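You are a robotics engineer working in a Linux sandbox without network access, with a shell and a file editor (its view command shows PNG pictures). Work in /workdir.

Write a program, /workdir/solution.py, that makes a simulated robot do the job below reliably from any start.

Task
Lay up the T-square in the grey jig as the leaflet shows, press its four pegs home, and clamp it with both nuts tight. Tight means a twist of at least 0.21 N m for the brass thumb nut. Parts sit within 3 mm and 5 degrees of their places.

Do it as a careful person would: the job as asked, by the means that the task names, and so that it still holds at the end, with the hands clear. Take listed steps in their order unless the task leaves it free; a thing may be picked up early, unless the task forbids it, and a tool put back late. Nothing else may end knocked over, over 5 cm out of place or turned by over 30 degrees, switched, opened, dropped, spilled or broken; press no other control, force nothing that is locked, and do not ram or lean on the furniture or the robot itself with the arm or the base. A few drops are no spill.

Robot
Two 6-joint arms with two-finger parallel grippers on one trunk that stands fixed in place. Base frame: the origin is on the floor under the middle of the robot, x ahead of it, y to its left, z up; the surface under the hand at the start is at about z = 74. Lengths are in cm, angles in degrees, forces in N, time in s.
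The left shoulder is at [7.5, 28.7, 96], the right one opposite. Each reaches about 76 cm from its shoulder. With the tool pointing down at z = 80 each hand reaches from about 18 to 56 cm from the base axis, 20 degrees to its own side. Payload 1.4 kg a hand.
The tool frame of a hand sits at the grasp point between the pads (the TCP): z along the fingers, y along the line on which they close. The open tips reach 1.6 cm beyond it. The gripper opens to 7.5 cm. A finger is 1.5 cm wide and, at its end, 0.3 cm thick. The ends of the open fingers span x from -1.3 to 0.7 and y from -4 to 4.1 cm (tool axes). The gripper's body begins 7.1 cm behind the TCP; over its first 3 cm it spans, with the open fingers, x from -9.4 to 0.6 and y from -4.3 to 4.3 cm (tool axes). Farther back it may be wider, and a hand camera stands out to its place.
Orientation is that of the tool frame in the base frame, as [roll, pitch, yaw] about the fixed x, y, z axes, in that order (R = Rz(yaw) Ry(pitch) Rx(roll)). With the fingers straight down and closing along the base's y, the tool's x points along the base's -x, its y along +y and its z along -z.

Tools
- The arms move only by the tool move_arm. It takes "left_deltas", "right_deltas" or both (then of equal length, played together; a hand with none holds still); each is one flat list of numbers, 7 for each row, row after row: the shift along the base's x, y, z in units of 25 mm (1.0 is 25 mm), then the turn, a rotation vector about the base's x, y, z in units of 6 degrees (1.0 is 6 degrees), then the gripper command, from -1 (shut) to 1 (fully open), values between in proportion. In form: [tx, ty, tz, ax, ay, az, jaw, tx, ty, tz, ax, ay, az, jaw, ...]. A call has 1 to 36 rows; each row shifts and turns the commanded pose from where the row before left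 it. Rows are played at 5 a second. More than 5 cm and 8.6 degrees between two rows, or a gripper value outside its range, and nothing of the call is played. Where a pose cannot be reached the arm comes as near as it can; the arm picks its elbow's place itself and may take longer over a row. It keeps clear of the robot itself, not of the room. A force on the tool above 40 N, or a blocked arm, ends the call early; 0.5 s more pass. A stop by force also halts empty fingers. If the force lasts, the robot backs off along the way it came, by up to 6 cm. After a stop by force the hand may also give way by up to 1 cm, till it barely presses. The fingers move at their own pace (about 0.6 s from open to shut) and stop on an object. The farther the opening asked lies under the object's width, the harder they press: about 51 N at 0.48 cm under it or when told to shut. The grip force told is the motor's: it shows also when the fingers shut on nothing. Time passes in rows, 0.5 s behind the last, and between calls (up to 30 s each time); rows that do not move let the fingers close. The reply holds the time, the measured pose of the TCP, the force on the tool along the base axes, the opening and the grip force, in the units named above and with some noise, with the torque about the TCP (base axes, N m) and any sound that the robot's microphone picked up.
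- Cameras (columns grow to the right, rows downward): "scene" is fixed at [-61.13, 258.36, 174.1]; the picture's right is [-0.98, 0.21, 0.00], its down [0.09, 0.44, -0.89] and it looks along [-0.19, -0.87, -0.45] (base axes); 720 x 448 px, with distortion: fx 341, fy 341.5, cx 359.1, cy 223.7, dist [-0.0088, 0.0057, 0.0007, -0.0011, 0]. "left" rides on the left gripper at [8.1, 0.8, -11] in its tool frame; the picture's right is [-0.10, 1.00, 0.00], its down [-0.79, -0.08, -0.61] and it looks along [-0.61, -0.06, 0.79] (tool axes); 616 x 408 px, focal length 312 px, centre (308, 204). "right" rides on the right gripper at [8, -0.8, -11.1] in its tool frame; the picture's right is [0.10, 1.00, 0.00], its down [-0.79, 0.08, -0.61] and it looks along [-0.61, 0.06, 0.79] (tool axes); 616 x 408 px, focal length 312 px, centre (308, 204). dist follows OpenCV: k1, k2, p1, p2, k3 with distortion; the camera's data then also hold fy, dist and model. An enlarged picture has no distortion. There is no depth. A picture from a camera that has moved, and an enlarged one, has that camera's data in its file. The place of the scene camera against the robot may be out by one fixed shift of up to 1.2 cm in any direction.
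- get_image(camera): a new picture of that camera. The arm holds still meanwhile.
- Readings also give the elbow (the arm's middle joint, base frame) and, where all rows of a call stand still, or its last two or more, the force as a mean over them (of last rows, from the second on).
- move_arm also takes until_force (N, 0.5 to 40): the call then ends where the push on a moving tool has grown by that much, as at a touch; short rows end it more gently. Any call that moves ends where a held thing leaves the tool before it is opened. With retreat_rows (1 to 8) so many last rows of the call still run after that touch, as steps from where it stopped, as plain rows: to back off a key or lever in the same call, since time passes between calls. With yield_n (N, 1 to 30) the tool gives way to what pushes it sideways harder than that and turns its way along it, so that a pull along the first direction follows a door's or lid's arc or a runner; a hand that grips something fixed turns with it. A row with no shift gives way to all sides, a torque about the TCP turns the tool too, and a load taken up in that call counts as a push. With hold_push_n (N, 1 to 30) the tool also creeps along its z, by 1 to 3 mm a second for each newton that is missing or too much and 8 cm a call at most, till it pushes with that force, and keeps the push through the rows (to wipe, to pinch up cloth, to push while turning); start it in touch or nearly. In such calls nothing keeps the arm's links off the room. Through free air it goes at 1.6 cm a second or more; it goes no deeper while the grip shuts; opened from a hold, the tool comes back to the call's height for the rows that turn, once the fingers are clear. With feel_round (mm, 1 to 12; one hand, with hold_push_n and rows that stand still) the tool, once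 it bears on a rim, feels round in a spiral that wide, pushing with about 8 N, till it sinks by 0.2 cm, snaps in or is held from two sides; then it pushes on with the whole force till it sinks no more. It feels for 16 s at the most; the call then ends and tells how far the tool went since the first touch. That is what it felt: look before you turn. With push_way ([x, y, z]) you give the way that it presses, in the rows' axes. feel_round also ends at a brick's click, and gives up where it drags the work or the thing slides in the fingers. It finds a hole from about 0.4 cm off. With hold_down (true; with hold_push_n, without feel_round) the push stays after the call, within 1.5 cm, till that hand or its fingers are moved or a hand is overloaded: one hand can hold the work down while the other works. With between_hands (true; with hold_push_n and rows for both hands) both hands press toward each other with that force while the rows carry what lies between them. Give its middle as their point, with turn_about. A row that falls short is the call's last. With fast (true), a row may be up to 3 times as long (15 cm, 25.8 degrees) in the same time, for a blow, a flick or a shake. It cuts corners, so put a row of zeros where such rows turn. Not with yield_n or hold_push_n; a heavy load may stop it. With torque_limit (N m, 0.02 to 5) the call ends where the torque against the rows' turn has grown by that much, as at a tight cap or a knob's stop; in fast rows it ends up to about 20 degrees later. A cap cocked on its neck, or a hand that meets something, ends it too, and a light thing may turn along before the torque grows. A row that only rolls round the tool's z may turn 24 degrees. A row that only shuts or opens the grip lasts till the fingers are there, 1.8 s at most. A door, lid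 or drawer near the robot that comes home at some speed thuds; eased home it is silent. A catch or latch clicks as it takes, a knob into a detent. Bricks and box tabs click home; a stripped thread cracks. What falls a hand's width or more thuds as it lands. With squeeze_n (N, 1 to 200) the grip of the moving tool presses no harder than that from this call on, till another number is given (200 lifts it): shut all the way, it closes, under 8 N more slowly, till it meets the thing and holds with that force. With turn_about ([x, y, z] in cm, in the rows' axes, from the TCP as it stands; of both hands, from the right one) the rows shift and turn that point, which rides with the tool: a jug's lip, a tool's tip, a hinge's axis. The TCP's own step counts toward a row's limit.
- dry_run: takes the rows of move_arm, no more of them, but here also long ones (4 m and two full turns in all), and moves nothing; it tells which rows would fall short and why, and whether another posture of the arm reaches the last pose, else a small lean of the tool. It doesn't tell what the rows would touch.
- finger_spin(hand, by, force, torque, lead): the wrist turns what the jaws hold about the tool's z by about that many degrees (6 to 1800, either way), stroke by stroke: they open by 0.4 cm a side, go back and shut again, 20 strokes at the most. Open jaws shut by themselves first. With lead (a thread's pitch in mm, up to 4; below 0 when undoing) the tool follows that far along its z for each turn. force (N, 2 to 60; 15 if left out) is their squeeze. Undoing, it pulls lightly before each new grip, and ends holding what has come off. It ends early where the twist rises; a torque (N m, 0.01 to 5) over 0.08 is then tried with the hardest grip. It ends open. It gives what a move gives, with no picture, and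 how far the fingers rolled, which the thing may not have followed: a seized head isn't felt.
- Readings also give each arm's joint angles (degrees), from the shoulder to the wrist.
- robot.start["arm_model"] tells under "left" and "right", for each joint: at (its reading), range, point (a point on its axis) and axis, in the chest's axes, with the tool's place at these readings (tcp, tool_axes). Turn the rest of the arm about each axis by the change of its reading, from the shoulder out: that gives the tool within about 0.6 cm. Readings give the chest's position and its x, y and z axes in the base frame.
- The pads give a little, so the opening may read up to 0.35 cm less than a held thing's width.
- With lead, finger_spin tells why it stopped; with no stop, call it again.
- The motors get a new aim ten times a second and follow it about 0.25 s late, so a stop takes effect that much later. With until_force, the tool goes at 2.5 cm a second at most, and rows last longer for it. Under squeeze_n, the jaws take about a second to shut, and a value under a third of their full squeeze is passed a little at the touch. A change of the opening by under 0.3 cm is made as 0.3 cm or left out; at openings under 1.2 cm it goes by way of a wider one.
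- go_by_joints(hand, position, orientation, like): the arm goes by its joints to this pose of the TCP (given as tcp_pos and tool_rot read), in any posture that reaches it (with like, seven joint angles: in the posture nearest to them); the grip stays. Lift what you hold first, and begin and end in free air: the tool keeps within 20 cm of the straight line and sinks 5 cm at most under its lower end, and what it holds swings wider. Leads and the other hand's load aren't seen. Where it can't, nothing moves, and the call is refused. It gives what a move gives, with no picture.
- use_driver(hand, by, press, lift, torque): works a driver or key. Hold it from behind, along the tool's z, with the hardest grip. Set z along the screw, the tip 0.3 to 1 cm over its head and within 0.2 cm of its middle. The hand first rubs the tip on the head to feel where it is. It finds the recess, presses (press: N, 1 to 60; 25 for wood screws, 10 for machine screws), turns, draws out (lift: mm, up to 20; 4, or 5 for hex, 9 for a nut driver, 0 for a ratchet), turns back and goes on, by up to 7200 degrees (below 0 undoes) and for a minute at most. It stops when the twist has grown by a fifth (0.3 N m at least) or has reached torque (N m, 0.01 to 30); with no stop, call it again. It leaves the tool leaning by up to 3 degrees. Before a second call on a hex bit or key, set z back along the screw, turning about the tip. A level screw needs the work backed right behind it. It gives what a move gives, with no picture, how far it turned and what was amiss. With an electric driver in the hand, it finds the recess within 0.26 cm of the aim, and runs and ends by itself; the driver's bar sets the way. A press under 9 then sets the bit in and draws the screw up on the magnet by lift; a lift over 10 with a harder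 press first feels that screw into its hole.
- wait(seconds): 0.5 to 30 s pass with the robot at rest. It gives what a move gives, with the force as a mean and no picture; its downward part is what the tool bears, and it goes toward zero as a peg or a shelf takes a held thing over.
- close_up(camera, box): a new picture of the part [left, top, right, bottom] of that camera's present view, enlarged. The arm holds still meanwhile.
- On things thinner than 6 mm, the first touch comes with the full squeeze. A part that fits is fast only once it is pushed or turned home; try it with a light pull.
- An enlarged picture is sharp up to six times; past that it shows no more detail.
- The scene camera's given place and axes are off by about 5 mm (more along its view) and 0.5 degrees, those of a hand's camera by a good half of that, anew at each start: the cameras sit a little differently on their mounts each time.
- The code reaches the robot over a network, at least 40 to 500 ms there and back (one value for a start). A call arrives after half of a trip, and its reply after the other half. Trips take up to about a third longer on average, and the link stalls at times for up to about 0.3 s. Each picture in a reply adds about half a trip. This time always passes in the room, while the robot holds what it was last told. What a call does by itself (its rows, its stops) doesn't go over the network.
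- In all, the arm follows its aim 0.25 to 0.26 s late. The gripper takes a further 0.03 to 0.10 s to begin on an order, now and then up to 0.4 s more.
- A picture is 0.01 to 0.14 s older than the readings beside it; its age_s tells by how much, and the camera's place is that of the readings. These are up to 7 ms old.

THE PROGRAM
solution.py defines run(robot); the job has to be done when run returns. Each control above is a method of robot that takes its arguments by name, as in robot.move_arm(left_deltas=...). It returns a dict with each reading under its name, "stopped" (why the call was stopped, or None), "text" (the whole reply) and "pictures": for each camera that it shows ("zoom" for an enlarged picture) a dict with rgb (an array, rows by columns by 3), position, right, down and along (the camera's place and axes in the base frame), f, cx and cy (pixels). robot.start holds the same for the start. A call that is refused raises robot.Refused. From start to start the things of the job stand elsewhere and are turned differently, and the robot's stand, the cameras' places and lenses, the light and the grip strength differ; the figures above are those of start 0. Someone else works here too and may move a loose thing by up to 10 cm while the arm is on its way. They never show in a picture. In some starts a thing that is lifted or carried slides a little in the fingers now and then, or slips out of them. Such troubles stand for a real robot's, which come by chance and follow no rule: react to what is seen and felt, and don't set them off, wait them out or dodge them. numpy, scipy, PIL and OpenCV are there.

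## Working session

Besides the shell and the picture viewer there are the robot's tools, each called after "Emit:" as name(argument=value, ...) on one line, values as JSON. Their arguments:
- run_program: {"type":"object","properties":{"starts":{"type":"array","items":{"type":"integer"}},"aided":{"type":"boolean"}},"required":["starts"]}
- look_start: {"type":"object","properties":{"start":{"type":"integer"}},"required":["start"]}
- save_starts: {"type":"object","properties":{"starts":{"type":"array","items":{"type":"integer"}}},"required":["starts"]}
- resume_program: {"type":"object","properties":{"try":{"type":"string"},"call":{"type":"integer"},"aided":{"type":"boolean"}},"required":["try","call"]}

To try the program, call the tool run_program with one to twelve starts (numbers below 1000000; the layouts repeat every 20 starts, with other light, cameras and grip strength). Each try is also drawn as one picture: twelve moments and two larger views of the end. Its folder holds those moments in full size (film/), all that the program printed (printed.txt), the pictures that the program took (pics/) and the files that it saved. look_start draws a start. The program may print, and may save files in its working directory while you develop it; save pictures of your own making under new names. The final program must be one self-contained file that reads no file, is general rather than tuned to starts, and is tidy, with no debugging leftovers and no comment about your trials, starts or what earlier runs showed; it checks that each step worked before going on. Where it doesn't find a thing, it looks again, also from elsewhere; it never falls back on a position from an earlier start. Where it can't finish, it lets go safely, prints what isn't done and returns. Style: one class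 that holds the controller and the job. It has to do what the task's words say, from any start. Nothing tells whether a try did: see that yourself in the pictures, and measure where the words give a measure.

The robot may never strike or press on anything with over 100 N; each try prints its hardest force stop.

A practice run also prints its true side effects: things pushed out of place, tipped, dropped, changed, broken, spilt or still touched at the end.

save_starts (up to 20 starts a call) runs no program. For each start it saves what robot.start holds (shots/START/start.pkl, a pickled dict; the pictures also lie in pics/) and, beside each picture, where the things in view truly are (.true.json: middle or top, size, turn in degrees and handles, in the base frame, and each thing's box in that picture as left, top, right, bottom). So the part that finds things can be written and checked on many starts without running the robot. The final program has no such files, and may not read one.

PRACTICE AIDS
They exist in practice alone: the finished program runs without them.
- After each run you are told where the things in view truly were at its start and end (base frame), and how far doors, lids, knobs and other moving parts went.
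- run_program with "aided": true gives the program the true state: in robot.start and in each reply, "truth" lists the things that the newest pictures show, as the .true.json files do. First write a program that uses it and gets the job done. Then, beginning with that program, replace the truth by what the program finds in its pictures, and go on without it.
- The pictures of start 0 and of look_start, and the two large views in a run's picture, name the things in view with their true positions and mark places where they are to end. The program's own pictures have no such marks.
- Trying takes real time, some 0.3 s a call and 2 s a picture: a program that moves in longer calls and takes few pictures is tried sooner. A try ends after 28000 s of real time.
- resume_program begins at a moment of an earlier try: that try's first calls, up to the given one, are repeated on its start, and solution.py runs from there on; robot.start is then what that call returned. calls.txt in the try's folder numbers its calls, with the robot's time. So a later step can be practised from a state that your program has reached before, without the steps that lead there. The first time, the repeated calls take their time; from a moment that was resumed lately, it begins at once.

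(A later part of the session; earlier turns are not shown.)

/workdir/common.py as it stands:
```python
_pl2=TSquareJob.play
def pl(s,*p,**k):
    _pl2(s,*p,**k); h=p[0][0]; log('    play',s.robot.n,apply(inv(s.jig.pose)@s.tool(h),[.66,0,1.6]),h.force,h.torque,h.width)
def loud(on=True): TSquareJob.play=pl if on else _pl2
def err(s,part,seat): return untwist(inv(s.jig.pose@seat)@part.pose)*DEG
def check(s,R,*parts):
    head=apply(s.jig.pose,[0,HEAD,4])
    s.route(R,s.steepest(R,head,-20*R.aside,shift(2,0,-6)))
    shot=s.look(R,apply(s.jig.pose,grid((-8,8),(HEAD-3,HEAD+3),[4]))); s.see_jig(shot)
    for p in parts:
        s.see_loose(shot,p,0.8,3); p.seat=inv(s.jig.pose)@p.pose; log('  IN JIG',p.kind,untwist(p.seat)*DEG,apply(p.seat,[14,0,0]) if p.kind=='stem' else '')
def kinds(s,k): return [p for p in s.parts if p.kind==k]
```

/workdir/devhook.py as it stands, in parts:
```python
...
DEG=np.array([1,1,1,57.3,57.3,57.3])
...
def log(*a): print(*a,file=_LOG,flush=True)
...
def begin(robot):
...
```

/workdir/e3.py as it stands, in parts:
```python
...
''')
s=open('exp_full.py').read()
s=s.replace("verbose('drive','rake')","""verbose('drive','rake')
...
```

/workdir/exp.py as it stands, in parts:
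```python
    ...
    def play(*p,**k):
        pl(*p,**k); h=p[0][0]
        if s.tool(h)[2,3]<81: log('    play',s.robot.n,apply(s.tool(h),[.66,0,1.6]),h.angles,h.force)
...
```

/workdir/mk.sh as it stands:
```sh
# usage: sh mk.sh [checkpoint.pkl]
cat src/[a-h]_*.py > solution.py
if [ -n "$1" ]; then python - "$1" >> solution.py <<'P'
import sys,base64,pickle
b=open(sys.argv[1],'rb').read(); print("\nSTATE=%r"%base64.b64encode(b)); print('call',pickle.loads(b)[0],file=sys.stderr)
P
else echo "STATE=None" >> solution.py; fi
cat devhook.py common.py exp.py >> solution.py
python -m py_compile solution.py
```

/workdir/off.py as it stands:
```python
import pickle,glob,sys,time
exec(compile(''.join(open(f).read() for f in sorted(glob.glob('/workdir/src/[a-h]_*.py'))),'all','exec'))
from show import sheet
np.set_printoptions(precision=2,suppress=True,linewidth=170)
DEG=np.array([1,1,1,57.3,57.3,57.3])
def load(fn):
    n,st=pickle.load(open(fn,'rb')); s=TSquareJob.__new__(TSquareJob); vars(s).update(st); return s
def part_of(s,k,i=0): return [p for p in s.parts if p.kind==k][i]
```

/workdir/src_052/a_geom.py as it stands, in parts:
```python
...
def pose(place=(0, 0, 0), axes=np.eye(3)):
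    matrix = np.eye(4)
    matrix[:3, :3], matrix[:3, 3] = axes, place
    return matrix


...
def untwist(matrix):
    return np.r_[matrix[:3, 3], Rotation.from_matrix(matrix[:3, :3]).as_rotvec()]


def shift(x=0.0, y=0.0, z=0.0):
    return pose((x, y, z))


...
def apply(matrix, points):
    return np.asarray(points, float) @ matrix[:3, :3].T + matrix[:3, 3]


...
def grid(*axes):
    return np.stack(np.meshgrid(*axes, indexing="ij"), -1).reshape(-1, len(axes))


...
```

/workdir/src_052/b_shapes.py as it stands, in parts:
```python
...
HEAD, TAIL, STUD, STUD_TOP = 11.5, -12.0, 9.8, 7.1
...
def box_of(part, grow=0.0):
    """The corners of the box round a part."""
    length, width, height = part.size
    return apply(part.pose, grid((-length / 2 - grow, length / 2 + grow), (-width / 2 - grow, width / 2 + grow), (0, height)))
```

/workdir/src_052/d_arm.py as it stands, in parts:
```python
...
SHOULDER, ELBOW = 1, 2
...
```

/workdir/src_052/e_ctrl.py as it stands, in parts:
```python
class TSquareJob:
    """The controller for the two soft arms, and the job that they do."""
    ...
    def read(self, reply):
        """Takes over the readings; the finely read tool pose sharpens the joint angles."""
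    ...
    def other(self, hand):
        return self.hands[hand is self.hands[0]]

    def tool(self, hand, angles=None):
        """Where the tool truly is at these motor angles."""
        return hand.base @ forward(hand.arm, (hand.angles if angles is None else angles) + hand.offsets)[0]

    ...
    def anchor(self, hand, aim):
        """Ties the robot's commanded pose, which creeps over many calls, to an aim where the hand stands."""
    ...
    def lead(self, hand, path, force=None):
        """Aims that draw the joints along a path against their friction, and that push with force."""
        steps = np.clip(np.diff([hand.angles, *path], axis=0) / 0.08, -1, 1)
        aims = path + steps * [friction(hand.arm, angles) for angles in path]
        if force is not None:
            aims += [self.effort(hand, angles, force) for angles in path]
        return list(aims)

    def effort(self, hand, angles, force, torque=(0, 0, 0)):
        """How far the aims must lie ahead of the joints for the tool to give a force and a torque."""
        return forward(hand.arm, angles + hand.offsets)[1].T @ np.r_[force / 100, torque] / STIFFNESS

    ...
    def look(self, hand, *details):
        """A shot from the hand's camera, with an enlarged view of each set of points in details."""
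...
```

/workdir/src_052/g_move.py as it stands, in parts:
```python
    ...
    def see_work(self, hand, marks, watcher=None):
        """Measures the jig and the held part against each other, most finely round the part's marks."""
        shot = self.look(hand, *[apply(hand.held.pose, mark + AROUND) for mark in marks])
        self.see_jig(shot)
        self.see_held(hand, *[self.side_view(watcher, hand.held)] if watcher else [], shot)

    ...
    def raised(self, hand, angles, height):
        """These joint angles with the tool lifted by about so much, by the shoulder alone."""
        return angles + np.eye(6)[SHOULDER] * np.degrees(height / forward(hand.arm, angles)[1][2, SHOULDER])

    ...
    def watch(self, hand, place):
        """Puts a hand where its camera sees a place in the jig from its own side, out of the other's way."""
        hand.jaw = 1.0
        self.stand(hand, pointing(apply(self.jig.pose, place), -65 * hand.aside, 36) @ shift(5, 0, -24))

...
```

```bash
cd /workdir; awk '/## STEP 3/,/## STEP 99/' runs/052_start49/log.txt | cut -c1-170 | grep -v "search" | head -120
```

```text
## STEP 3 lay the stem cpu 23 real 18:23:12 rss 197
   lying 95 stem 0.53 [70.93 -8.46 76.06] 88.5 [ 2.06 -0.12]
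  seek stem [70.05 -8.7  75.8 ] 88.0 -> [70.93 -8.46 76.06] 88.5 2.1
  grip stem -9.0 left [-13.     0.     0.05] 2 at [70.93 -8.46 76.06] 88
    play 96 [ 75.28 -19.91  77.18] [ 9.82 81.72 28.72 15.61 88.87  1.49] [1.1 1.  0.5]
    play 98 [ 74.58 -19.91  75.31] [ 9.93 82.11 31.22 14.22 89.    1.52] [-2.7 -0.5 -0.1]
    play 99 [ 64.53 -18.18  75.37] [13.22 72.75 39.49 37.01 90.53  4.5 ] [3.  1.  2.8]
    play 100 [ 64.42 -18.31  75.51] [13.15 72.4  39.82 37.23 90.6   4.42] [-4.6 -1.7  0. ]
    play 101 [ 64.77 -18.31  78.98] [13.09 71.02 34.81 43.   90.59  4.42] [4.  1.1 0.2]
   lying 104 stem 0.53 [68.33 -7.69 75.94] 58.0 [ 1.37 -2.45]
  seek stem [67.14 -7.43 75.74] 61.5 -> [68.33 -7.69 75.94] 58.0 2.8
  rake calls 95-104 27s
  grip stem 0.93 right [-13.     0.     0.05] 34 at [68.33 -7.69 75.94] 58
  grip stem 0.93 right [-13.     0.     0.05] 34 at [68.33 -7.69 75.94] 58
   see [108] r stem 0.88/3 [-0.51  0.09 -0.01 -0.15 -0.01 -0.05]
   see [111] r stem 0.82/7 [-0.04 -0.06  0.   -0.11 -0.11 -0.17]
   see [115] r stem 0.80/7 [-0.13  0.    0.21 -0.54  0.05 -0.58]
  pick calls 104-115 23s
   see [120] r jig 0.72/7 [-0.03 -0.04 -0.07  0.26  0.26 -0.32]
   see [120] r stem 0.90/3 [-0.    0.01 -0.02 -0.42  0.13  0.14]
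   see [129] r jig 0.69/7 [-0.13  0.11  0.07 -0.02 -0.    0.23]
   see [129] r stem 0.90/3 [-0.01 -0.    0.   -0.01  0.09  0.06]
   see [137] r jig 0.69/7 [ 0.   -0.01 -0.    0.01  0.01 -0.  ]
   see [137] r stem 0.90/3 [ 0.   -0.   -0.   -0.04  0.09  0.06]
  line_up calls 115-137 29s 1.6053410214735178
   see [142] r jig 0.64/7 [ 0.04 -0.07 -0.09 -0.01  0.16 -0.12]
   see [142] r stem 0.83/7 [ 0.02  0.   -0.01  0.25 -1.61  0.06]
  off_seat stem [0.08 0.36] [-0.08  0.02  0.42  0.64 -1.88 -0.03]
!! MISHAP 142 RuntimeError('the stem does not lie flat in its place') ['lay_stem', 'lay', 'insert']
   see [150] r jig 0.69/7 [-0.07  0.14  0.02 -0.02 -0.07  0.1 ]
   see [150] r stem 0.89/3 [-0.01  0.    0.01  0.02 -0.04  0.03]
   see [154] r jig 0.73/7 [ 0.12 -0.1   0.07  0.11 -0.04 -0.13]
   see [154] r stem 0.89/3 [ 0.   -0.   -0.    0.01  0.02  0.01]
   see [163] r jig 0.71/7 [-0.09  0.04  0.01 -0.04 -0.07  0.16]
   see [163] r stem 0.89/3 [-0.    0.   -0.    0.1   0.09 -0.02]
  line_up calls 145-163 18s 1.612842530413094
   see [168] r jig 0.71/7 [ 0.05 -0.04 -0.05  0.1   0.11 -0.09]
   see [168] r stem 0.89/3 [-0.   -0.    0.01  0.05 -0.17  0.01]
  off_seat stem [0.07 0.09] [-0.03  0.03  0.09 -0.03 -0.01 -0.14]
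   see [174] r jig 0.68/7 [ 0.08 -0.07  0.11 -0.15 -0.06 -0.17]
   see [174] r stem 0.85/7 [ 0.01  0.03 -0.03 -0.   -0.   -0.01]
  off_seat stem [ 0.03 -0.03] [ 0.01  0.03 -0.03 -0.   -0.   -0.01]
  IN stem [-0.03 -2.59  3.55] 89.99 [-0.03  9.41  3.55]
== checkpoint 04 call 174 t 270.2
## STEP 4 push the stem to its stop cpu 49 real 18:26:53 rss 197
  IN stem [-0.03 -0.6   3.55] 89.99 [-0.03 11.4   3.55]
   see [184] r jig 0.77/7 [ 0.19  0.3   0.2   0.11 -0.31  0.06]
   see [184] r stem 0.86/7 [ 0.04  0.03 -0.01  0.    0.    0.06]
  IN stem [-0.06 -0.56  3.55] 90.05 [-0.07 11.44  3.55]
== checkpoint 05 call 184 t 288.7
## STEP 5 lay the far filler cpu 50 real 18:27:13 rss 197
  IN stem [ 0.   -0.6   3.55] 90.0 [ 0.   11.4   3.55]
   see [194] r jig 0.77/7 [-0.08  0.04 -0.03  0.03  0.27  0.12]
   see [194] r stem 0.88/3 [-0.04  0.31 -0.01  0.    0.    1.28]
  IN stem [-0.31 -0.64  3.55] 91.28 [-0.58 11.36  3.55]
  grip filler 0.7 right [-0.2   0.    0.04] 34 at [ 66.15 -31.2   75.8 ] 0
   see [198] r filler 0.76/7 [ 0.36  0.2   0.4   0.   -0.14 -1.31]
   see [201] r filler 0.71/7 [-0.03 -0.03 -0.16 -0.29 -0.03 -0.41]
   see [214] r filler 0.73/7 [-0.02 -0.   -0.04 -0.04  0.02 -0.01]
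  pick calls 194-214 33s
   see [219] r jig 0.79/7 [ 0.2  -0.27 -0.03 -0.02 -0.18 -0.54]
   see [219] r filler 0.81/7 [-0.02  0.01 -0.03 -0.1   0.14  0.13]
   see [232] r jig 0.78/7 [-0.11  0.13  0.05 -0.04  0.02  0.21]
   see [232] r filler 0.83/7 [ 0.01  0.   -0.01 -0.04  0.02  0.03]
   see [245] r jig 0.78/7 [ 0.06 -0.03  0.03  0.08 -0.05 -0.08]
   see [245] r filler 0.83/7 [-0.01 -0.    0.01  0.   -0.04 -0.03]
   see [254] r jig 0.75/7 [ 0.03 -0.09 -0.05 -0.05 -0.17 -0.16]
   see [254] r filler 0.80/7 [ 0.   -0.   -0.   -0.01 -0.03  0.  ]
  line_up calls 214-254 61s 1.0572450336427348
   see [259] r jig 0.76/7 [-0.04 -0.02 -0.23 -0.08  0.34  0.15]
   see [259] r filler 0.78/7 [ 0.    0.   -0.01  0.04 -0.04  0.02]
  off_seat filler [0.08 0.42] [-0.06 -0.03  0.42  0.75 -0.03  0.35]
!! MISHAP 259 RuntimeError('the filler does not lie flat in its place') ['lay_filler', 'lay', 'insert']
   see [267] r jig 0.79/7 [-0.14  0.16  0.21 -0.21  0.1   0.15]
   see [267] r filler 0.83/7 [ 0.01 -0.   -0.   -0.03  0.09  0.03]
   see [278] r jig 0.80/7 [ 0.06  0.05  0.07  0.31 -0.18 -0.03]
   see [278] r filler 0.82/7 [-0.   -0.    0.01 -0.03 -0.01  0.01]
   see [289] r jig 0.74/7 [ 0.07 -0.05 -0.06  0.11 -0.28 -0.13]
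   see [289] r filler 0.80/7 [-0.    0.    0.01  0.03 -0.05 -0.06]
  line_up calls 262-289 35s 1.0006940566547982
   see [294] r jig 0.69/7 [-0.02 -0.06 -0.13 -0.04  0.69  0.01]
   see [294] r filler 0.77/7 [ 0.    0.   -0.01 -0.05 -0.02  0.01]
  off_seat filler [0.04 0.43] [-0.04 -0.01  0.4   0.09 -0.57  0.05]
!! MISHAP 294 RuntimeError('the filler does not lie flat in its place') ['lay_filler', 'lay', 'insert']
   see [302] r jig 0.79/7 [ 0.11 -0.1   0.11 -0.25 -0.11 -0.16]
   see [302] r filler 0.82/7 [ 0.   -0.    0.    0.01  0.08  0.01]
   see [310] r jig 0.77/7 [-0.05  0.11  0.06  0.15 -0.24  0.17]
   see [310] r filler 0.80/7 [-0.   -0.    0.    0.04 -0.02  0.03]
   see [315] r jig 0.77/7 [ 0.08 -0.05  0.02 -0.02 -0.15 -0.09]
   see [315] r filler 0.81/7 [-0.    0.    0.01 -0.   -0.03 -0.03]
   see [322] r jig 0.77/7 [-0.06  0.07 -0.02  0.03  0.05  0.01]
   see [322] r filler 0.82/7 [-0.    0.    0.    0.01  0.01 -0.02]
  line_up calls 297-322 27s 1.0328367621664014
   see [327] r jig 0.56/7 [ 0.57 -0.04 -0.28  0.36  0.79 -1.19]
   see [327] r filler 0.83/7 [ 0.02  0.   -0.04  0.12  0.09 -0.11]
  off_seat filler [0.76 0.52] [-0.74  0.11  0.5  -0.87 -0.41  1.29]
!! MISHAP 327 RuntimeError('the filler does not lie flat in its place') ['lay_filler', 'lay', 'insert']
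   see [335] r jig 0.51/7 [0.16 0.11 0.11 0.27 0.36 0.12]
   see [335] r filler 0.85/7 [-0.01 -0.    0.02 -0.1   0.21  0.14]
   see [348] r jig 0.53/7 [ 0.02  0.01  0.1   0.41 -0.09  0.6 ]
   see [348] r filler 0.83/7 [-0.01 -0.    0.02 -0.02 -0.05 -0.01]
   see [355] r jig 0.49/7 [-0.01 -0.04  0.05  0.01  0.17  0.03]
!! MISHAP 355 RuntimeError('the jig is not where it was') ['lay_filler', 'lay', 'insert', 'g', 'line_up', 'see_work', 'see_jig', 'jig_move']
   see [361] r jig 0.64/7 [ 0.01 -0.01  0.    0.02  0.03  0.04]
   see [366] r jig 0.52/7 [ 0.74  0.39  0.09  0.82  0.47 -0.83]
   see [366] r filler 0.80/7 [ 0.    0.    0.   -0.04 -0.06 -0.02]
   see [378] r jig 0.51/7 [ 0.08 -0.07  0.05  0.08  0.56  0.18]
   see [378] r filler 0.84/7 [-0.   -0.    0.    0.05 -0.7  -0.07]
   see [387] r jig 0.57/7 [-0.07  0.08  0.03 -0.34 -1.09 -0.65]
   see [387] r filler 0.74/7 [ 0.03  0.   -0.03  0.02 -0.24 -0.04]
   see [393] r jig 0.54/7 [ 0.03 -0.02 -0.18  0.07  0.67  0.69]
   see [393] r filler 0.84/7 [-0.03 -0.    0.03  0.01  0.24  0.02]
   see [403] r jig 0.52/7 [-0.02  0.07  0.12  0.26  0.43 -0.06]
   see [403] r filler 0.84/7 [ 0.    0.   -0.   -0.01 -0.16 -0.02]
  line_up calls 361-403 58s 1.1127357114286434
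   see [408] r jig 0.60/7 [ 0.07 -0.11 -0.22 -0.44 -1.23 -0.94]
   see [408] r filler 0.84/7 [ 0.01  0.   -0.02  0.05 -0.17 -0.03]
  off_seat filler [0.29 0.85] [ 0.17  0.19  0.83  0.32 -0.53  0.9 ]
!! MISHAP 408 RuntimeError('the filler does not lie flat in its place') ['lay_filler', 'lay', 'insert']
== checkpoint 06 call 408 t 599.4
```

```bash
cd /workdir; python vs.py 052_start49 254:01,259:012,294:1,327:01,335:0 3 1
```

```text
(no output)
```

View /workdir/v/a.png

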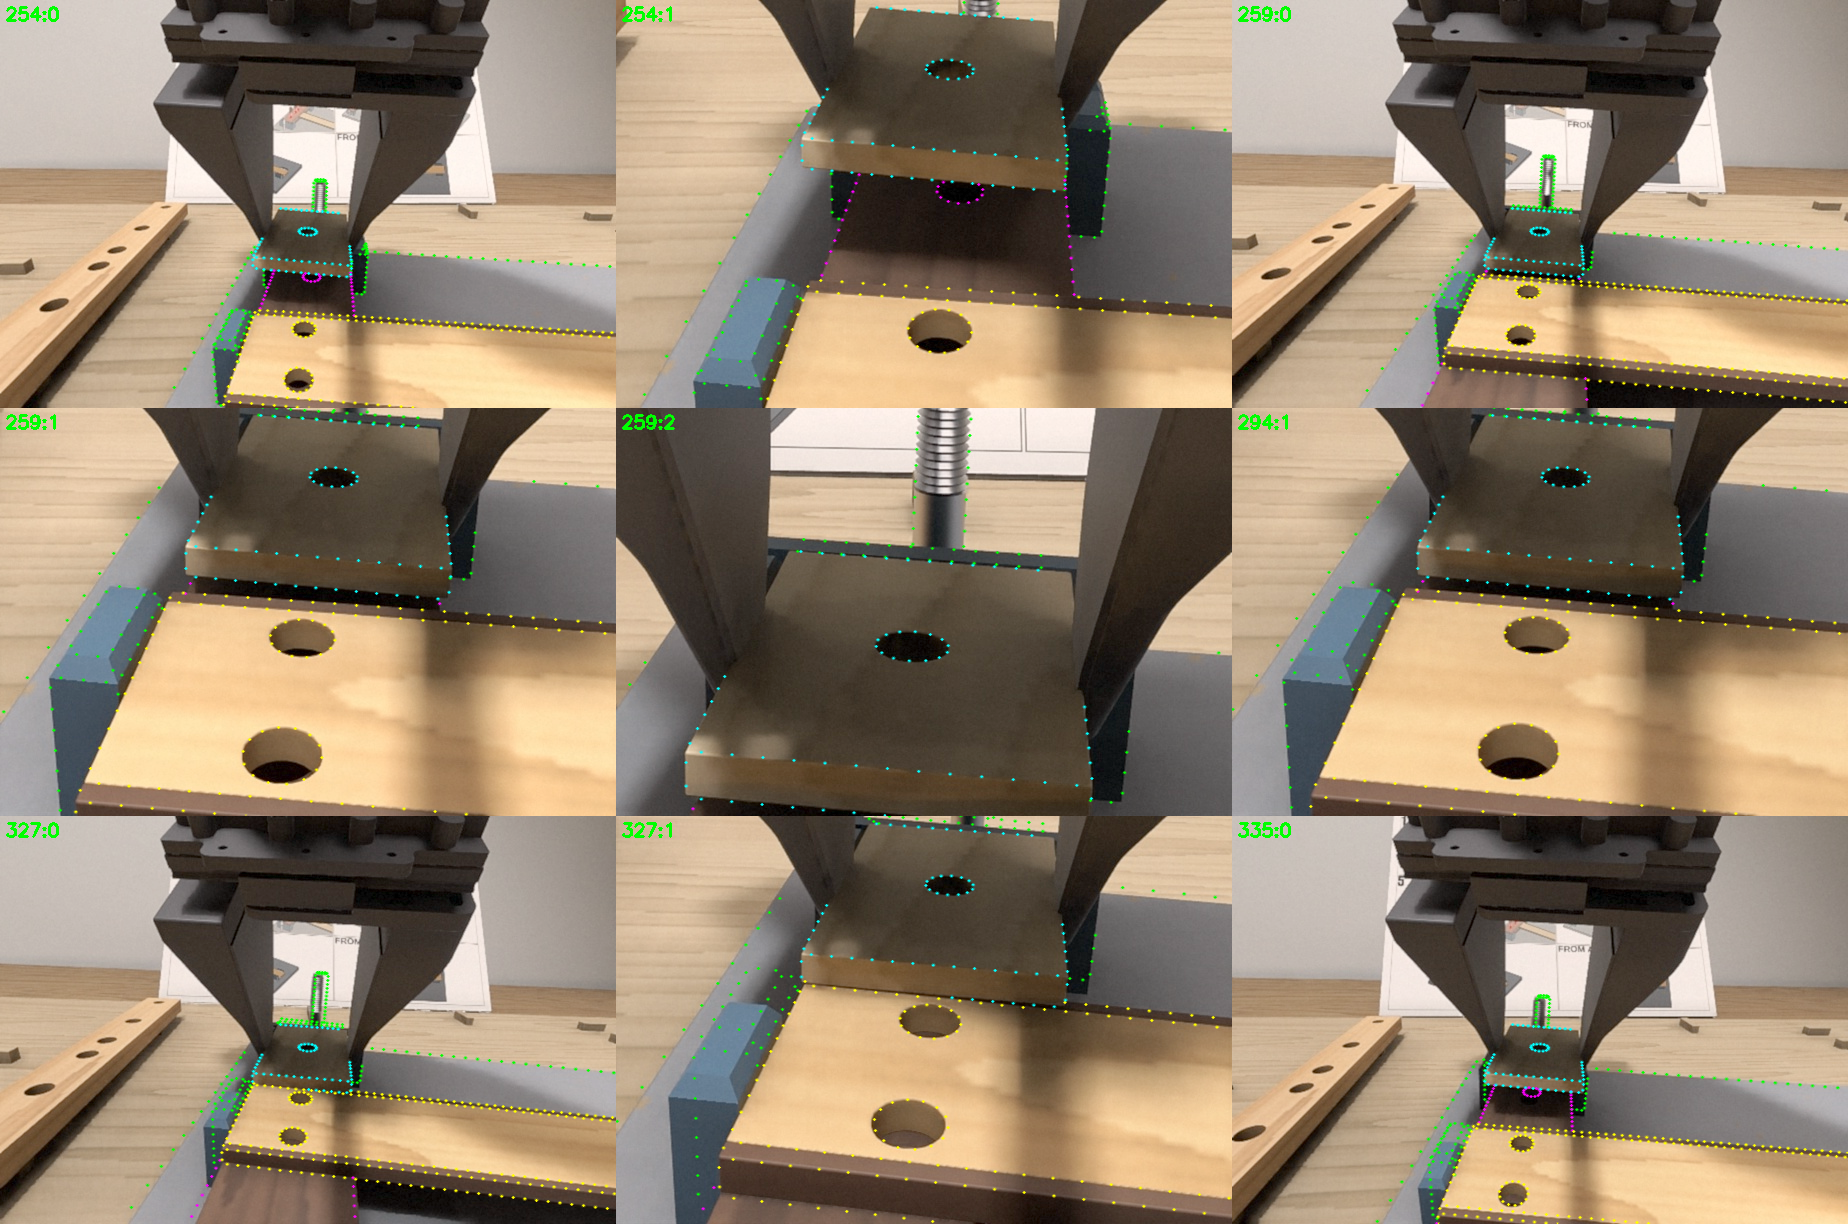

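```bash
cd /workdir; ls runs/052_start49 | grep -v "^see_\|^ck_"; sed -n '252,262p;290,296p;321,328p' runs/052_start49/calls.txt | cut -c1-260; ls runs/052_start49/film
```

```text
calls.txt
film
film.png
log.txt
pics
printed.txt
solution.py
252 397.7 s get_image
253 397.9 s close_up
254 398.2 s close_up
255 401.6 s move_arm
256 403.9 s move_arm
257 404.0 s get_image
258 404.3 s close_up
259 404.5 s close_up
260 406.2 s go_by_joints
261 407.1 s go_by_joints
262 408.9 s move_arm
290 448.4 s move_arm
291 450.7 s move_arm
292 450.9 s get_image
293 451.1 s close_up
294 451.4 s close_up
295 452.9 s go_by_joints
296 453.8 s go_by_joints
321 483.4 s close_up
322 483.6 s close_up
323 486.9 s move_arm
324 489.2 s move_arm
325 489.4 s get_image
326 489.6 s close_up
327 489.9 s close_up
328 491.4 s go_by_joints
00_0s.png
01_27s.png
02_73s.png
03_97s.png
04_125s.png
05_162s.png
06_230s.png
07_288s.png
08_355s.png
09_439s.png
10_574s.png
11_694s.png
```

```bash
cd /workdir; for d in runs/052_start*; do echo $d; grep -h -A0 "off_seat filler\|grip filler" $d/log.txt | cut -c1-120; done
```

```text
runs/052_start40
  grip filler 0.69 right [-0.2   0.    0.04] 38 at [ 66.9  -29.25  75.8 ] 0
--
  off_seat filler [0.05 0.15] [ 0.04 -0.02  0.13 -0.03 -0.4   0.07]
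--
  off_seat filler [ 0.04 -0.  ] [-0.02 -0.03 -0.   -0.    0.   -0.02]
--
  grip filler 0.69 right [-0.2   0.    0.04] 38 at [ 66.75 -37.2   75.8 ] 0
--
  off_seat filler [0.04 0.15] [ 0.02  0.02  0.13 -0.54 -0.38 -0.31]
--
  off_seat filler [0.03 0.01] [-0.01  0.02  0.01  0.   -0.   -0.3 ]
runs/052_start41
  grip filler 0.73 right [-0.2   0.    0.04] 38 at [ 67.05 -29.55  75.8 ] 0
--
  off_seat filler [0.06 0.16] [-0.04  0.04  0.14 -0.47 -0.53 -0.18]
--
  off_seat filler [ 0.02 -0.02] [ 0.02  0.01 -0.02 -0.    0.02  0.04]
--
  grip filler 0.71 right [-0.2   0.    0.04] 38 at [ 67.05 -37.65  75.8 ] 0
--
  off_seat filler [0.08 0.27] [ 0.08 -0.    0.23 -0.42 -0.73 -0.39]
--
  off_seat filler [ 0.04 -0.  ] [ 0.03  0.   -0.   -0.   -0.   -0.44]
runs/052_start42
  grip filler 0.7 right [-0.2   0.    0.04] 34 at [ 66.3  -32.25  75.8 ] -4
--
  off_seat filler [0.05 0.15] [-0.04 -0.02  0.15 -0.21 -0.02 -0.31]
--
  off_seat filler [0.07 0.01] [-0.06 -0.03  0.01  0.    0.01 -0.35]
--
  grip filler 0.7 right [-0.2   0.    0.04] 38 at [ 66.  -40.2  75.8] 0
--
  off_seat filler [0.06 0.18] [ 0.03 -0.04  0.18 -0.36 -0.01 -0.29]
--
  off_seat filler [0.07 0.01] [ 0.   -0.03  0.01  0.   -0.01 -0.87]
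runs/052_start43
  grip filler 0.69 right [-0.2   0.    0.04] 38 at [ 67.5  -29.85  75.8 ] 0
--
  off_seat filler [0.02 0.12] [-0.   -0.02  0.12 -0.06 -0.01 -0.01]
--
  off_seat filler [ 0.04 -0.02] [-0.03 -0.02 -0.02 -0.    0.02 -0.06]
--
  grip filler 0.7 right [-0.2   0.    0.04] 38 at [ 67.35 -37.8   75.8 ] 0
--
  off_seat filler [0.04 0.19] [ 0.01  0.01  0.16 -0.02 -0.64 -0.57]
--
  off_seat filler [ 0.05 -0.01] [ 0.03 -0.01 -0.01 -0.   -0.   -0.56]
runs/052_start44
  grip filler 0.75 right [-0.2   0.    0.04] 38 at [ 66.6 -30.6  75.8] 0
--
  off_seat filler [0.07 0.26] [ 0.06  0.03  0.24  0.13 -0.59 -0.13]
--
  off_seat filler [ 0.05 -0.01] [ 0.03  0.04 -0.01 -0.01  0.01 -0.05]
--
  grip filler 0.75 right [-0.2   0.    0.04] 38 at [ 66.3  -38.55  75.8 ] 0
--
  off_seat filler [0.09 0.23] [ 0.07 -0.03  0.2  -0.08 -0.7  -0.47]
--
  off_seat filler [0.08 0.01] [-0.   -0.06  0.01  0.   -0.   -0.4 ]
runs/052_start45
  grip filler 0.7 right [-0.2   0.    0.04] 34 at [ 66.15 -30.6   75.8 ] 0
--
  off_seat filler [0.08 0.12] [-0.07 -0.02  0.07  0.42 -0.96  0.37]
--
  off_seat filler [ 0.1  -0.02] [-0.1  -0.04 -0.02 -0.    0.01 -0.01]
--
  grip filler 0.69 right [-0.2   0.    0.04] 34 at [ 66.  -38.7  75.8] 0
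--
  off_seat filler [0.07 0.2 ] [ 0.06 -0.03  0.17 -0.55 -0.62 -0.01]
--
  off_seat filler [ 0.04 -0.  ] [-0.01 -0.03 -0.    0.    0.    0.15]
runs/052_start46
  grip filler 0.71 right [-0.2   0.    0.04] 34 at [ 65.1  -30.75  75.8 ] 0
--
  off_seat filler [0.03 0.13] [ 0.01  0.03  0.13 -0.44 -0.14  0.03]
--
  off_seat filler [ 0.06 -0.03] [ 0.01  0.04 -0.03 -0.    0.02 -0.47]
--
  grip filler 0.73 right [-0.2   0.    0.04] 34 at [ 64.95 -38.85  75.8 ] 0
--
  off_seat filler [0.1 0.2] [ 0.06 -0.05  0.17 -0.51 -0.57 -0.46]
--
  off_seat filler [ 0.08 -0.  ] [ 0.   -0.06 -0.    0.    0.   -0.41]
runs/052_start47
  grip filler 0.69 right [-0.2   0.    0.04] 38 at [ 67.05 -31.35  75.8 ] 0
--
  off_seat filler [0.07 0.15] [ 0.05  0.04  0.13  0.15 -0.28 -0.21]
--
  off_seat filler [ 0.06 -0.02] [ 0.    0.04 -0.02 -0.    0.01 -0.33]
--
  grip filler 0.69 right [-0.2   0.    0.04] 38 at [ 66.75 -39.3   75.8 ] 0
--
  off_seat filler [0.1  0.13] [ 0.09  0.03  0.11  0.29 -0.49 -0.04]
--
  off_seat filler [ 0.03 -0.  ] [ 0.02  0.02 -0.    0.   -0.   -0.09]
runs/052_start48
  grip filler 0.69 right [-0.2   0.    0.04] 34 at [ 66.  -30.3  75.8] 0
--
  off_seat filler [0.07 0.19] [ 0.05  0.04  0.19 -0.15 -0.14 -0.26]
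--
  off_seat filler [ 0.06 -0.02] [ 0.04  0.04 -0.02 -0.    0.02 -0.18]
--
  grip filler 0.69 right [-0.2   0.    0.04] 34 at [ 65.85 -38.25  75.8 ] 0
--
  off_seat filler [0.15 0.2 ] [ 0.15  0.03  0.19 -0.65 -0.23 -0.03]
--
  off_seat filler [ 0.06 -0.01] [ 0.05  0.02 -0.01  0.    0.    0.08]
runs/052_start49
  grip filler 0.7 right [-0.2   0.    0.04] 34 at [ 66.15 -31.2   75.8 ] 0
--
  off_seat filler [0.08 0.42] [-0.06 -0.03  0.42  0.75 -0.03  0.35]
--
  off_seat filler [0.04 0.43] [-0.04 -0.01  0.4   0.09 -0.57  0.05]
--
  off_seat filler [0.76 0.52] [-0.74  0.11  0.5  -0.87 -0.41  1.29]
--
  off_seat filler [0.29 0.85] [ 0.17  0.19  0.83  0.32 -0.53  0.9 ]
runs/052_start50
  grip filler 0.72 right [-0.2   0.    0.04] 38 at [ 66.   -29.25  75.8 ] 0
--
  off_seat filler [0.1  0.21] [ 0.09  0.02  0.17 -0.41 -0.8  -0.33]
--
  off_seat filler [ 0.13 -0.03] [ 0.02 -0.05 -0.03 -0.    0.03  1.51]
--
  grip filler 0.75 right [-0.2   0.    0.04] 34 at [ 66.   -37.35  75.8 ] 0
--
  off_seat filler [0.11 0.3 ] [ 0.11  0.02  0.28 -0.13  0.24  0.28]
--
  off_seat filler [ 0.07 -0.01] [ 0.06  0.03 -0.01 -0.    0.    0.25]
runs/052_start51
  grip filler 0.73 right [-0.2   0.    0.04] 38 at [ 66.75 -28.65  75.8 ] 0
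--
  off_seat filler [0.11 0.37] [ 0.09  0.05  0.32 -0.29 -0.94 -0.19]
--
  off_seat filler [0.04 0.28] [-0.01  0.04  0.26  0.16 -0.43 -0.12]
--
  off_seat filler [ 0.09 -0.01] [-0.07  0.04 -0.01 -0.01 -0.   -0.27]
--
  grip filler 0.75 right [-0.2   0.    0.04] 38 at [ 66.75 -36.75  75.8 ] 0
--
  off_seat filler [0.08 0.18] [ 0.07  0.02  0.14 -0.1  -0.62 -0.4 ]
--
  off_seat filler [0.03 0.  ] [ 0.    0.01  0.    0.   -0.   -0.31]
```

```bash
cd /workdir; python - <<'P'
s=open('exp_full.py').read().replace('STOP=99','''STOP=5
def dip(s,hand,way,depth):
    goal = s.raised(hand, hand.angles + way * np.eye(6)[SHOULDER], -depth)
    e=lambda:(untwist(inv(s.jig.pose@shift(4.75,HEAD,3.55))@hand.held.pose)*DEG,hand.angles,hand.aim-hand.angles,hand.force,hand.torque)
    log('  dip from',*e(),goal)
    s.play((hand, s.lead(hand, np.linspace(hand.angles, goal, 9)[1:])), hold=2)
    log('  dip to  ',*e()); s.see_work(hand,[np.zeros(3)]); log('  seen    ',*e())
TSquareJob.dip=dip
_pr=TSquareJob.press
def press(s,hand,*a):
    e=lambda:(untwist(inv(s.jig.pose@shift(4.75,HEAD,3.55))@hand.held.pose)*DEG,hand.angles,hand.aim-hand.angles,hand.force,hand.torque)
    _pr(s,hand,*a); log('  pressed ',*e())
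    s.see_work(hand,[np.zeros(3)]); log('  seen    ',*e())
    o=s.other(hand); s.watch(o,np.array([0,HEAD,5])); s.look(o,box_of(hand.held,6))
    for f in (3,5,7,9):
        s.play((hand, [hand.angles + s.effort(hand, hand.angles, -f * Z)]), hold=3); log('  more',f,*e())
    s.see_work(hand,[np.zeros(3)]); log('  seen    ',*e()); s.look(o,box_of(hand.held,6))
    raise SystemExit
TSquareJob.press=press
''')
open('exp.py','w').write(s)
P
sh mk.sh runs/052_start49/ck_05.pkl
```

```text
call 184
```

Emit:
resume_program(try="052_start49", call=184)

```text
start 49: the program ran to its end; ended at 362 s after 55 calls; force stops 0; side effects: ts jig was pushed out of place; ts lower is still touched; ts filler0 is still touched; picture: runs/053_start49/film.png
truly, at the start (base frame, cm): dark head cheek middle [54.5, 24.0, 76.3], turned -90.0 degrees; long stem middle [70.9, -6.5, 76.0], turned -90.0 degrees; red head cheek middle [54.5, 32.0, 76.1], turned -90.0 degrees; clamping bar middle [57.5, 16.2, 76.4], turned -90.0 degrees; filler block middle [67.5, -29.0, 76.0], turned -90.0 degrees; filler block middle [67.5, -37.0, 76.0], turned -90.0 degrees; brass thumb nut middle [49.5, -29.0, 75.6], turned -90.0 degrees; brass thumb nut middle [49.5, -37.0, 75.6], turned -90.0 degrees; birch peg middle [58.0, -27.5, 76.3], turned -90.0 degrees; birch peg middle [58.0, -32.0, 76.3], turned -90.0 degrees; birch peg middle [58.0, -36.5, 76.3], turned -90.0 degrees; birch peg middle [58.0, -41.0, 76.3], turned -90.0 degrees; squaring jig middle [54.3, -6.5, 78.4], turned -90.0 degrees; square board middle [58.5, -5.0, 74.9], turned -90.0 degrees
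truly, at the end (base frame, cm): dark head cheek middle [47.8, 4.8, 78.0], turned -99.0 degrees; long stem middle [45.7, -7.3, 78.7], turned -98.0 degrees; red head cheek middle [54.5, 32.0, 76.1], turned -90.0 degrees; clamping bar middle [57.5, 16.2, 76.4], turned -90.0 degrees; filler block middle [52.5, 4.0, 78.8], turned -99.0 degrees; brass thumb nut middle [49.5, -29.0, 75.6], turned -90.0 degrees; brass thumb nut middle [49.5, -37.0, 75.6], turned -90.0 degrees; squaring jig middle [46.0, -6.6, 78.4], turned -99.0 degrees; square board middle [58.5, -5.0, 74.9], turned -90.0 degrees; square leaflet middle [86.0, -1.2, 87.3], turned -89.0 degrees; compass beam middle [57.5, -5.0, 40.7], turned -90.0 degrees
```

```bash
cd /workdir; tail -22 runs/053_start49/log.txt | cut -c1-260; ls runs/053_start49/pics | tail -12
```

```text
   see [213] r jig 0.77/7 [ 0.17 -0.26 -0.   -0.08 -0.38 -0.32]
   see [213] r filler 0.80/7 [-0.01  0.01 -0.04  0.02  0.19  0.1 ]
   see [221] r jig 0.76/7 [-0.06  0.03  0.03 -0.02  0.06 -0.07]
   see [221] r filler 0.82/7 [ 0.01  0.   -0.01 -0.01  0.04  0.05]
  line_up calls 208-221 18s 0.8528543292296417
  dip from [ 0.19  0.17  1.59  0.44 -0.39 -0.31] [ 41.17  59.77  54.01  40.04 114.01  46.69] [ 0.01 -0.28 -0.01  0.02  0.19  0.08] [0.9 0.5 1.1] [ 0.    0.   -0.01] [ 41.17  61.43  54.01  40.04 114.01  46.69]
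  dip to   [-0.08 -0.04  0.06 -0.46  0.48 -0.24] [ 41.21  61.3   54.22  39.53 113.89  46.69] [-0.04  1.73 -0.22  0.51  0.11 -0.01] [-0.8 -0.4  0.8] [ 0.   -0.01  0.01]
   see [224] r jig 0.74/7 [-0.04 -0.02 -0.12  0.01 -0.04  0.04]
   see [224] r filler 0.85/7 [ 0.04  0.   -0.04  0.21 -0.42 -0.15]
  seen     [-0.08 -0.02  0.2  -0.73  0.1  -0.26] [ 41.21  61.3   54.22  39.53 113.89  46.69] [-0.04  1.73 -0.22  0.51  0.11 -0.01] [-0.8 -0.4  0.8] [ 0.   -0.01  0.01]
  pressed  [ 0.1  -0.1   0.24 -0.06 -0.55 -0.45] [ 41.04  60.32  56.3   37.5  113.98  46.67] [-0.05  0.38  0.09  1.32  0.09 -0.05] [0.3 0.6 1.8] [0.   0.   0.01]
   see [227] r jig 0.75/7 [ 0.12 -0.09  0.06  0.01 -0.05 -0.18]
   see [227] r filler 0.86/7 [-0.01  0.    0.02  0.    0.03  0.05]
  seen     [-0.02 -0.    0.16 -0.05 -0.47 -0.31] [ 41.04  60.32  56.3   37.5  113.98  46.67] [-0.05  0.38  0.09  1.32  0.09 -0.05] [0.3 0.6 1.8] [0.   0.   0.01]
  more 3 [-0.12  0.03  0.07 -0.15 -0.42 -0.23] [ 41.15  60.4   56.32  37.52 114.    46.69] [-0.12  1.07  0.65  1.02 -0.64 -0.03] [-0.4 -0.6  1.7] [-0.02 -0.01  0.01]
  more 5 [-0.19  0.12  0.   -0.08 -0.33 -0.1 ] [ 41.23  60.5   56.27  37.47 113.89  46.69] [-0.07  1.84  1.16  1.76 -0.92 -0.  ] [0.6 1.3 4.5] [0.01 0.02 0.03]
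  more 7 [-0.24  0.09 -0.09 -0.13 -0.21 -0.06] [ 41.23  60.53  56.4   37.43 113.82  46.67] [-0.    2.67  1.44  2.43 -1.36  0.01] [-0.8 -0.5  6. ] [ 0.01 -0.01  0.05]
  more 9 [-0.3   0.12 -0.14 -0.14 -0.1  -0.02] [ 41.27  60.6   56.32  37.52 113.74  46.7 ] [-0.04  3.39  2.08  2.97 -1.76 -0.04] [-1.2 -0.2  7.1] [ 0.07 -0.05  0.02]
   see [237] r jig 0.72/7 [-0.21  0.06 -0.26  0.14  0.29  0.64]
   see [237] r filler 0.86/7 [ 0.    0.   -0.    0.02  0.   -0.  ]
  seen     [-0.04  0.01  0.13 -0.29 -0.38 -0.67] [ 41.27  60.6   56.32  37.52 113.74  46.7 ] [-0.04  3.39  2.08  2.97 -1.76 -0.04] [-1.2 -0.2  7.1] [ 0.07 -0.05  0.02]
## END 239 360.9 5.558084379
264_left.json
264_left.png
265_zoom.json
265_zoom.png
271_right.json
271_right.png
272_zoom.json
272_zoom.png
273_left.json
273_left.png
274_zoom.json
274_zoom.png
```

```bash
cd /workdir; cat > exp.py <<'P'
def run(robot):
    s=begin(robot); s.read(robot.start)
    L,R=s.hands
    log(R.angles,R.force,R.torque,R.width,apply(inv(s.jig.pose)@s.tool(R),[.66,0,1.6]))
    L.aim,L.sent=L.angles,L.reading; s.anchor(L,L.angles)
    s.watch(L,np.array([0,HEAD,5])); s.look(L,apply(s.jig.pose,grid((0,9),(HEAD-2,HEAD+2),(3,7))),apply(s.jig.pose,grid((-14,-3),(HEAD-2,HEAD+2),(3,10))))
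P
sh mk.sh runs/052_start49/ck_05.pkl
```

```text
call 184
```

Emit:
resume_program(try="052_start49", call=256)

```text
start 49: the program ran to its end; ended at 410 s after 6 calls; force stops 0; side effects: ts jig was pushed out of place; ts lower is still touched; ts filler0 is still touched; picture: runs/054_start49/film.png
truly, at the start (base frame, cm): dark head cheek middle [54.5, 24.0, 76.3], turned -90.0 degrees; long stem middle [70.9, -6.5, 76.0], turned -90.0 degrees; red head cheek middle [54.5, 32.0, 76.1], turned -90.0 degrees; clamping bar middle [57.5, 16.2, 76.4], turned -90.0 degrees; filler block middle [67.5, -29.0, 76.0], turned -90.0 degrees; filler block middle [67.5, -37.0, 76.0], turned -90.0 degrees; brass thumb nut middle [49.5, -29.0, 75.6], turned -90.0 degrees; brass thumb nut middle [49.5, -37.0, 75.6], turned -90.0 degrees; birch peg middle [58.0, -27.5, 76.3], turned -90.0 degrees; birch peg middle [58.0, -32.0, 76.3], turned -90.0 degrees; birch peg middle [58.0, -36.5, 76.3], turned -90.0 degrees; birch peg middle [58.0, -41.0, 76.3], turned -90.0 degrees; squaring jig middle [54.3, -6.5, 78.4], turned -90.0 degrees; square board middle [58.5, -5.0, 74.9], turned -90.0 degrees
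truly, at the end (base frame, cm): dark head cheek middle [47.8, 4.8, 78.0], turned -99.0 degrees; long stem middle [45.7, -7.2, 78.7], turned -98.0 degrees; red head cheek middle [54.5, 32.0, 76.1], turned -90.0 degrees; clamping bar middle [57.5, 16.2, 76.4], turned -90.0 degrees; filler block middle [52.5, 4.0, 79.1], turned -99.0 degrees; brass thumb nut middle [49.5, -29.0, 75.6], turned -90.0 degrees; brass thumb nut middle [49.5, -37.0, 75.6], turned -90.0 degrees; squaring jig middle [46.1, -6.6, 78.4], turned -99.0 degrees; square board middle [58.5, -5.0, 74.9], turned -90.0 degrees; square leaflet middle [86.0, -1.2, 87.3], turned -89.0 degrees; compass beam middle [57.5, -5.0, 40.7], turned -90.0 degrees
```

Emit:
resume_program(try="052_start49", call=323)

```text
start 49: the program ran to its end; ended at 493 s after 6 calls; force stops 0; side effects: ts jig was pushed out of place; ts lower is still touched; ts filler0 is still touched; picture: runs/055_start49/film.png
truly, at the start (base frame, cm): dark head cheek middle [54.5, 24.0, 76.3], turned -90.0 degrees; long stem middle [70.9, -6.5, 76.0], turned -90.0 degrees; red head cheek middle [54.5, 32.0, 76.1], turned -90.0 degrees; clamping bar middle [57.5, 16.2, 76.4], turned -90.0 degrees; filler block middle [67.5, -29.0, 76.0], turned -90.0 degrees; filler block middle [67.5, -37.0, 76.0], turned -90.0 degrees; brass thumb nut middle [49.5, -29.0, 75.6], turned -90.0 degrees; brass thumb nut middle [49.5, -37.0, 75.6], turned -90.0 degrees; birch peg middle [58.0, -27.5, 76.3], turned -90.0 degrees; birch peg middle [58.0, -32.0, 76.3], turned -90.0 degrees; birch peg middle [58.0, -36.5, 76.3], turned -90.0 degrees; birch peg middle [58.0, -41.0, 76.3], turned -90.0 degrees; squaring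 jig middle [54.3, -6.5, 78.4], turned -90.0 degrees; square board middle [58.5, -5.0, 74.9], turned -90.0 degrees
truly, at the end (base frame, cm): dark head cheek middle [47.9, 4.8, 78.0], turned -99.0 degrees; long stem middle [46.1, -7.2, 78.7], turned -100.0 degrees; red head cheek middle [54.5, 32.0, 76.1], turned -90.0 degrees; clamping bar middle [57.5, 16.2, 76.4], turned -90.0 degrees; filler block middle [52.6, 4.0, 79.2], turned -99.0 degrees; brass thumb nut middle [49.5, -29.0, 75.6], turned -90.0 degrees; brass thumb nut middle [49.5, -37.0, 75.6], turned -90.0 degrees; square board middle [58.5, -5.0, 74.9], turned -90.0 degrees; squaring jig middle [46.1, -6.6, 78.4], turned -99.0 degrees; square leaflet middle [86.0, -1.2, 87.3], turned -89.0 degrees; compass beam middle [57.5, -5.0, 40.7], turned -90.0 degrees
```

```bash
cd /workdir; cat runs/054_start49/log.txt runs/055_start49/log.txt | cut -c1-200; ls runs/054_start49/pics | tail -6; python - <<'P'
import cv2,glob,numpy as np
ims=[]
for r in ('054','055'):
    fs=sorted(glob.glob(f'runs/{r}_start49/pics/*.png'))[-3:]
    ims.append(np.hstack([cv2.rotate(cv2.resize(cv2.imread(f),(616,408)),cv2.ROTATE_180) for f in fs]))
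cv2.imwrite('v/a.png',np.vstack(ims))
P
python vs.py 052_start49 198:01,201:01,214:0 3 1; cp v/a.png v/b.png; python - <<'P'
import cv2,glob,numpy as np
ims=[]
for r in ('054','055'):
    fs=sorted(glob.glob(f'/workdir/runs/{r}_start49/pics/*.png'))[-3:]
    ims.append(np.hstack([cv2.rotate(cv2.resize(cv2.imread(f),(616,408)),cv2.ROTATE_180) for f in fs]))
cv2.imwrite('/workdir/v/a.png',np.vstack(ims))
P
```

```text
[ 40.68  60.57  56.3   37.23 112.78  45.98] [-2.  -1.   9.3] [0.12 0.05 0.07] 3.68 [ 4.63 11.21  3.34]
[ 40.89  62.47  51.88  41.11 113.5   46.29] [-0.4  0.8  2.9] [-0.02  0.    0.01] 3.68 [ 4.69 11.27  3.55]
299_left.json
299_left.png
300_zoom.json
300_zoom.png
301_zoom.json
301_zoom.png
```

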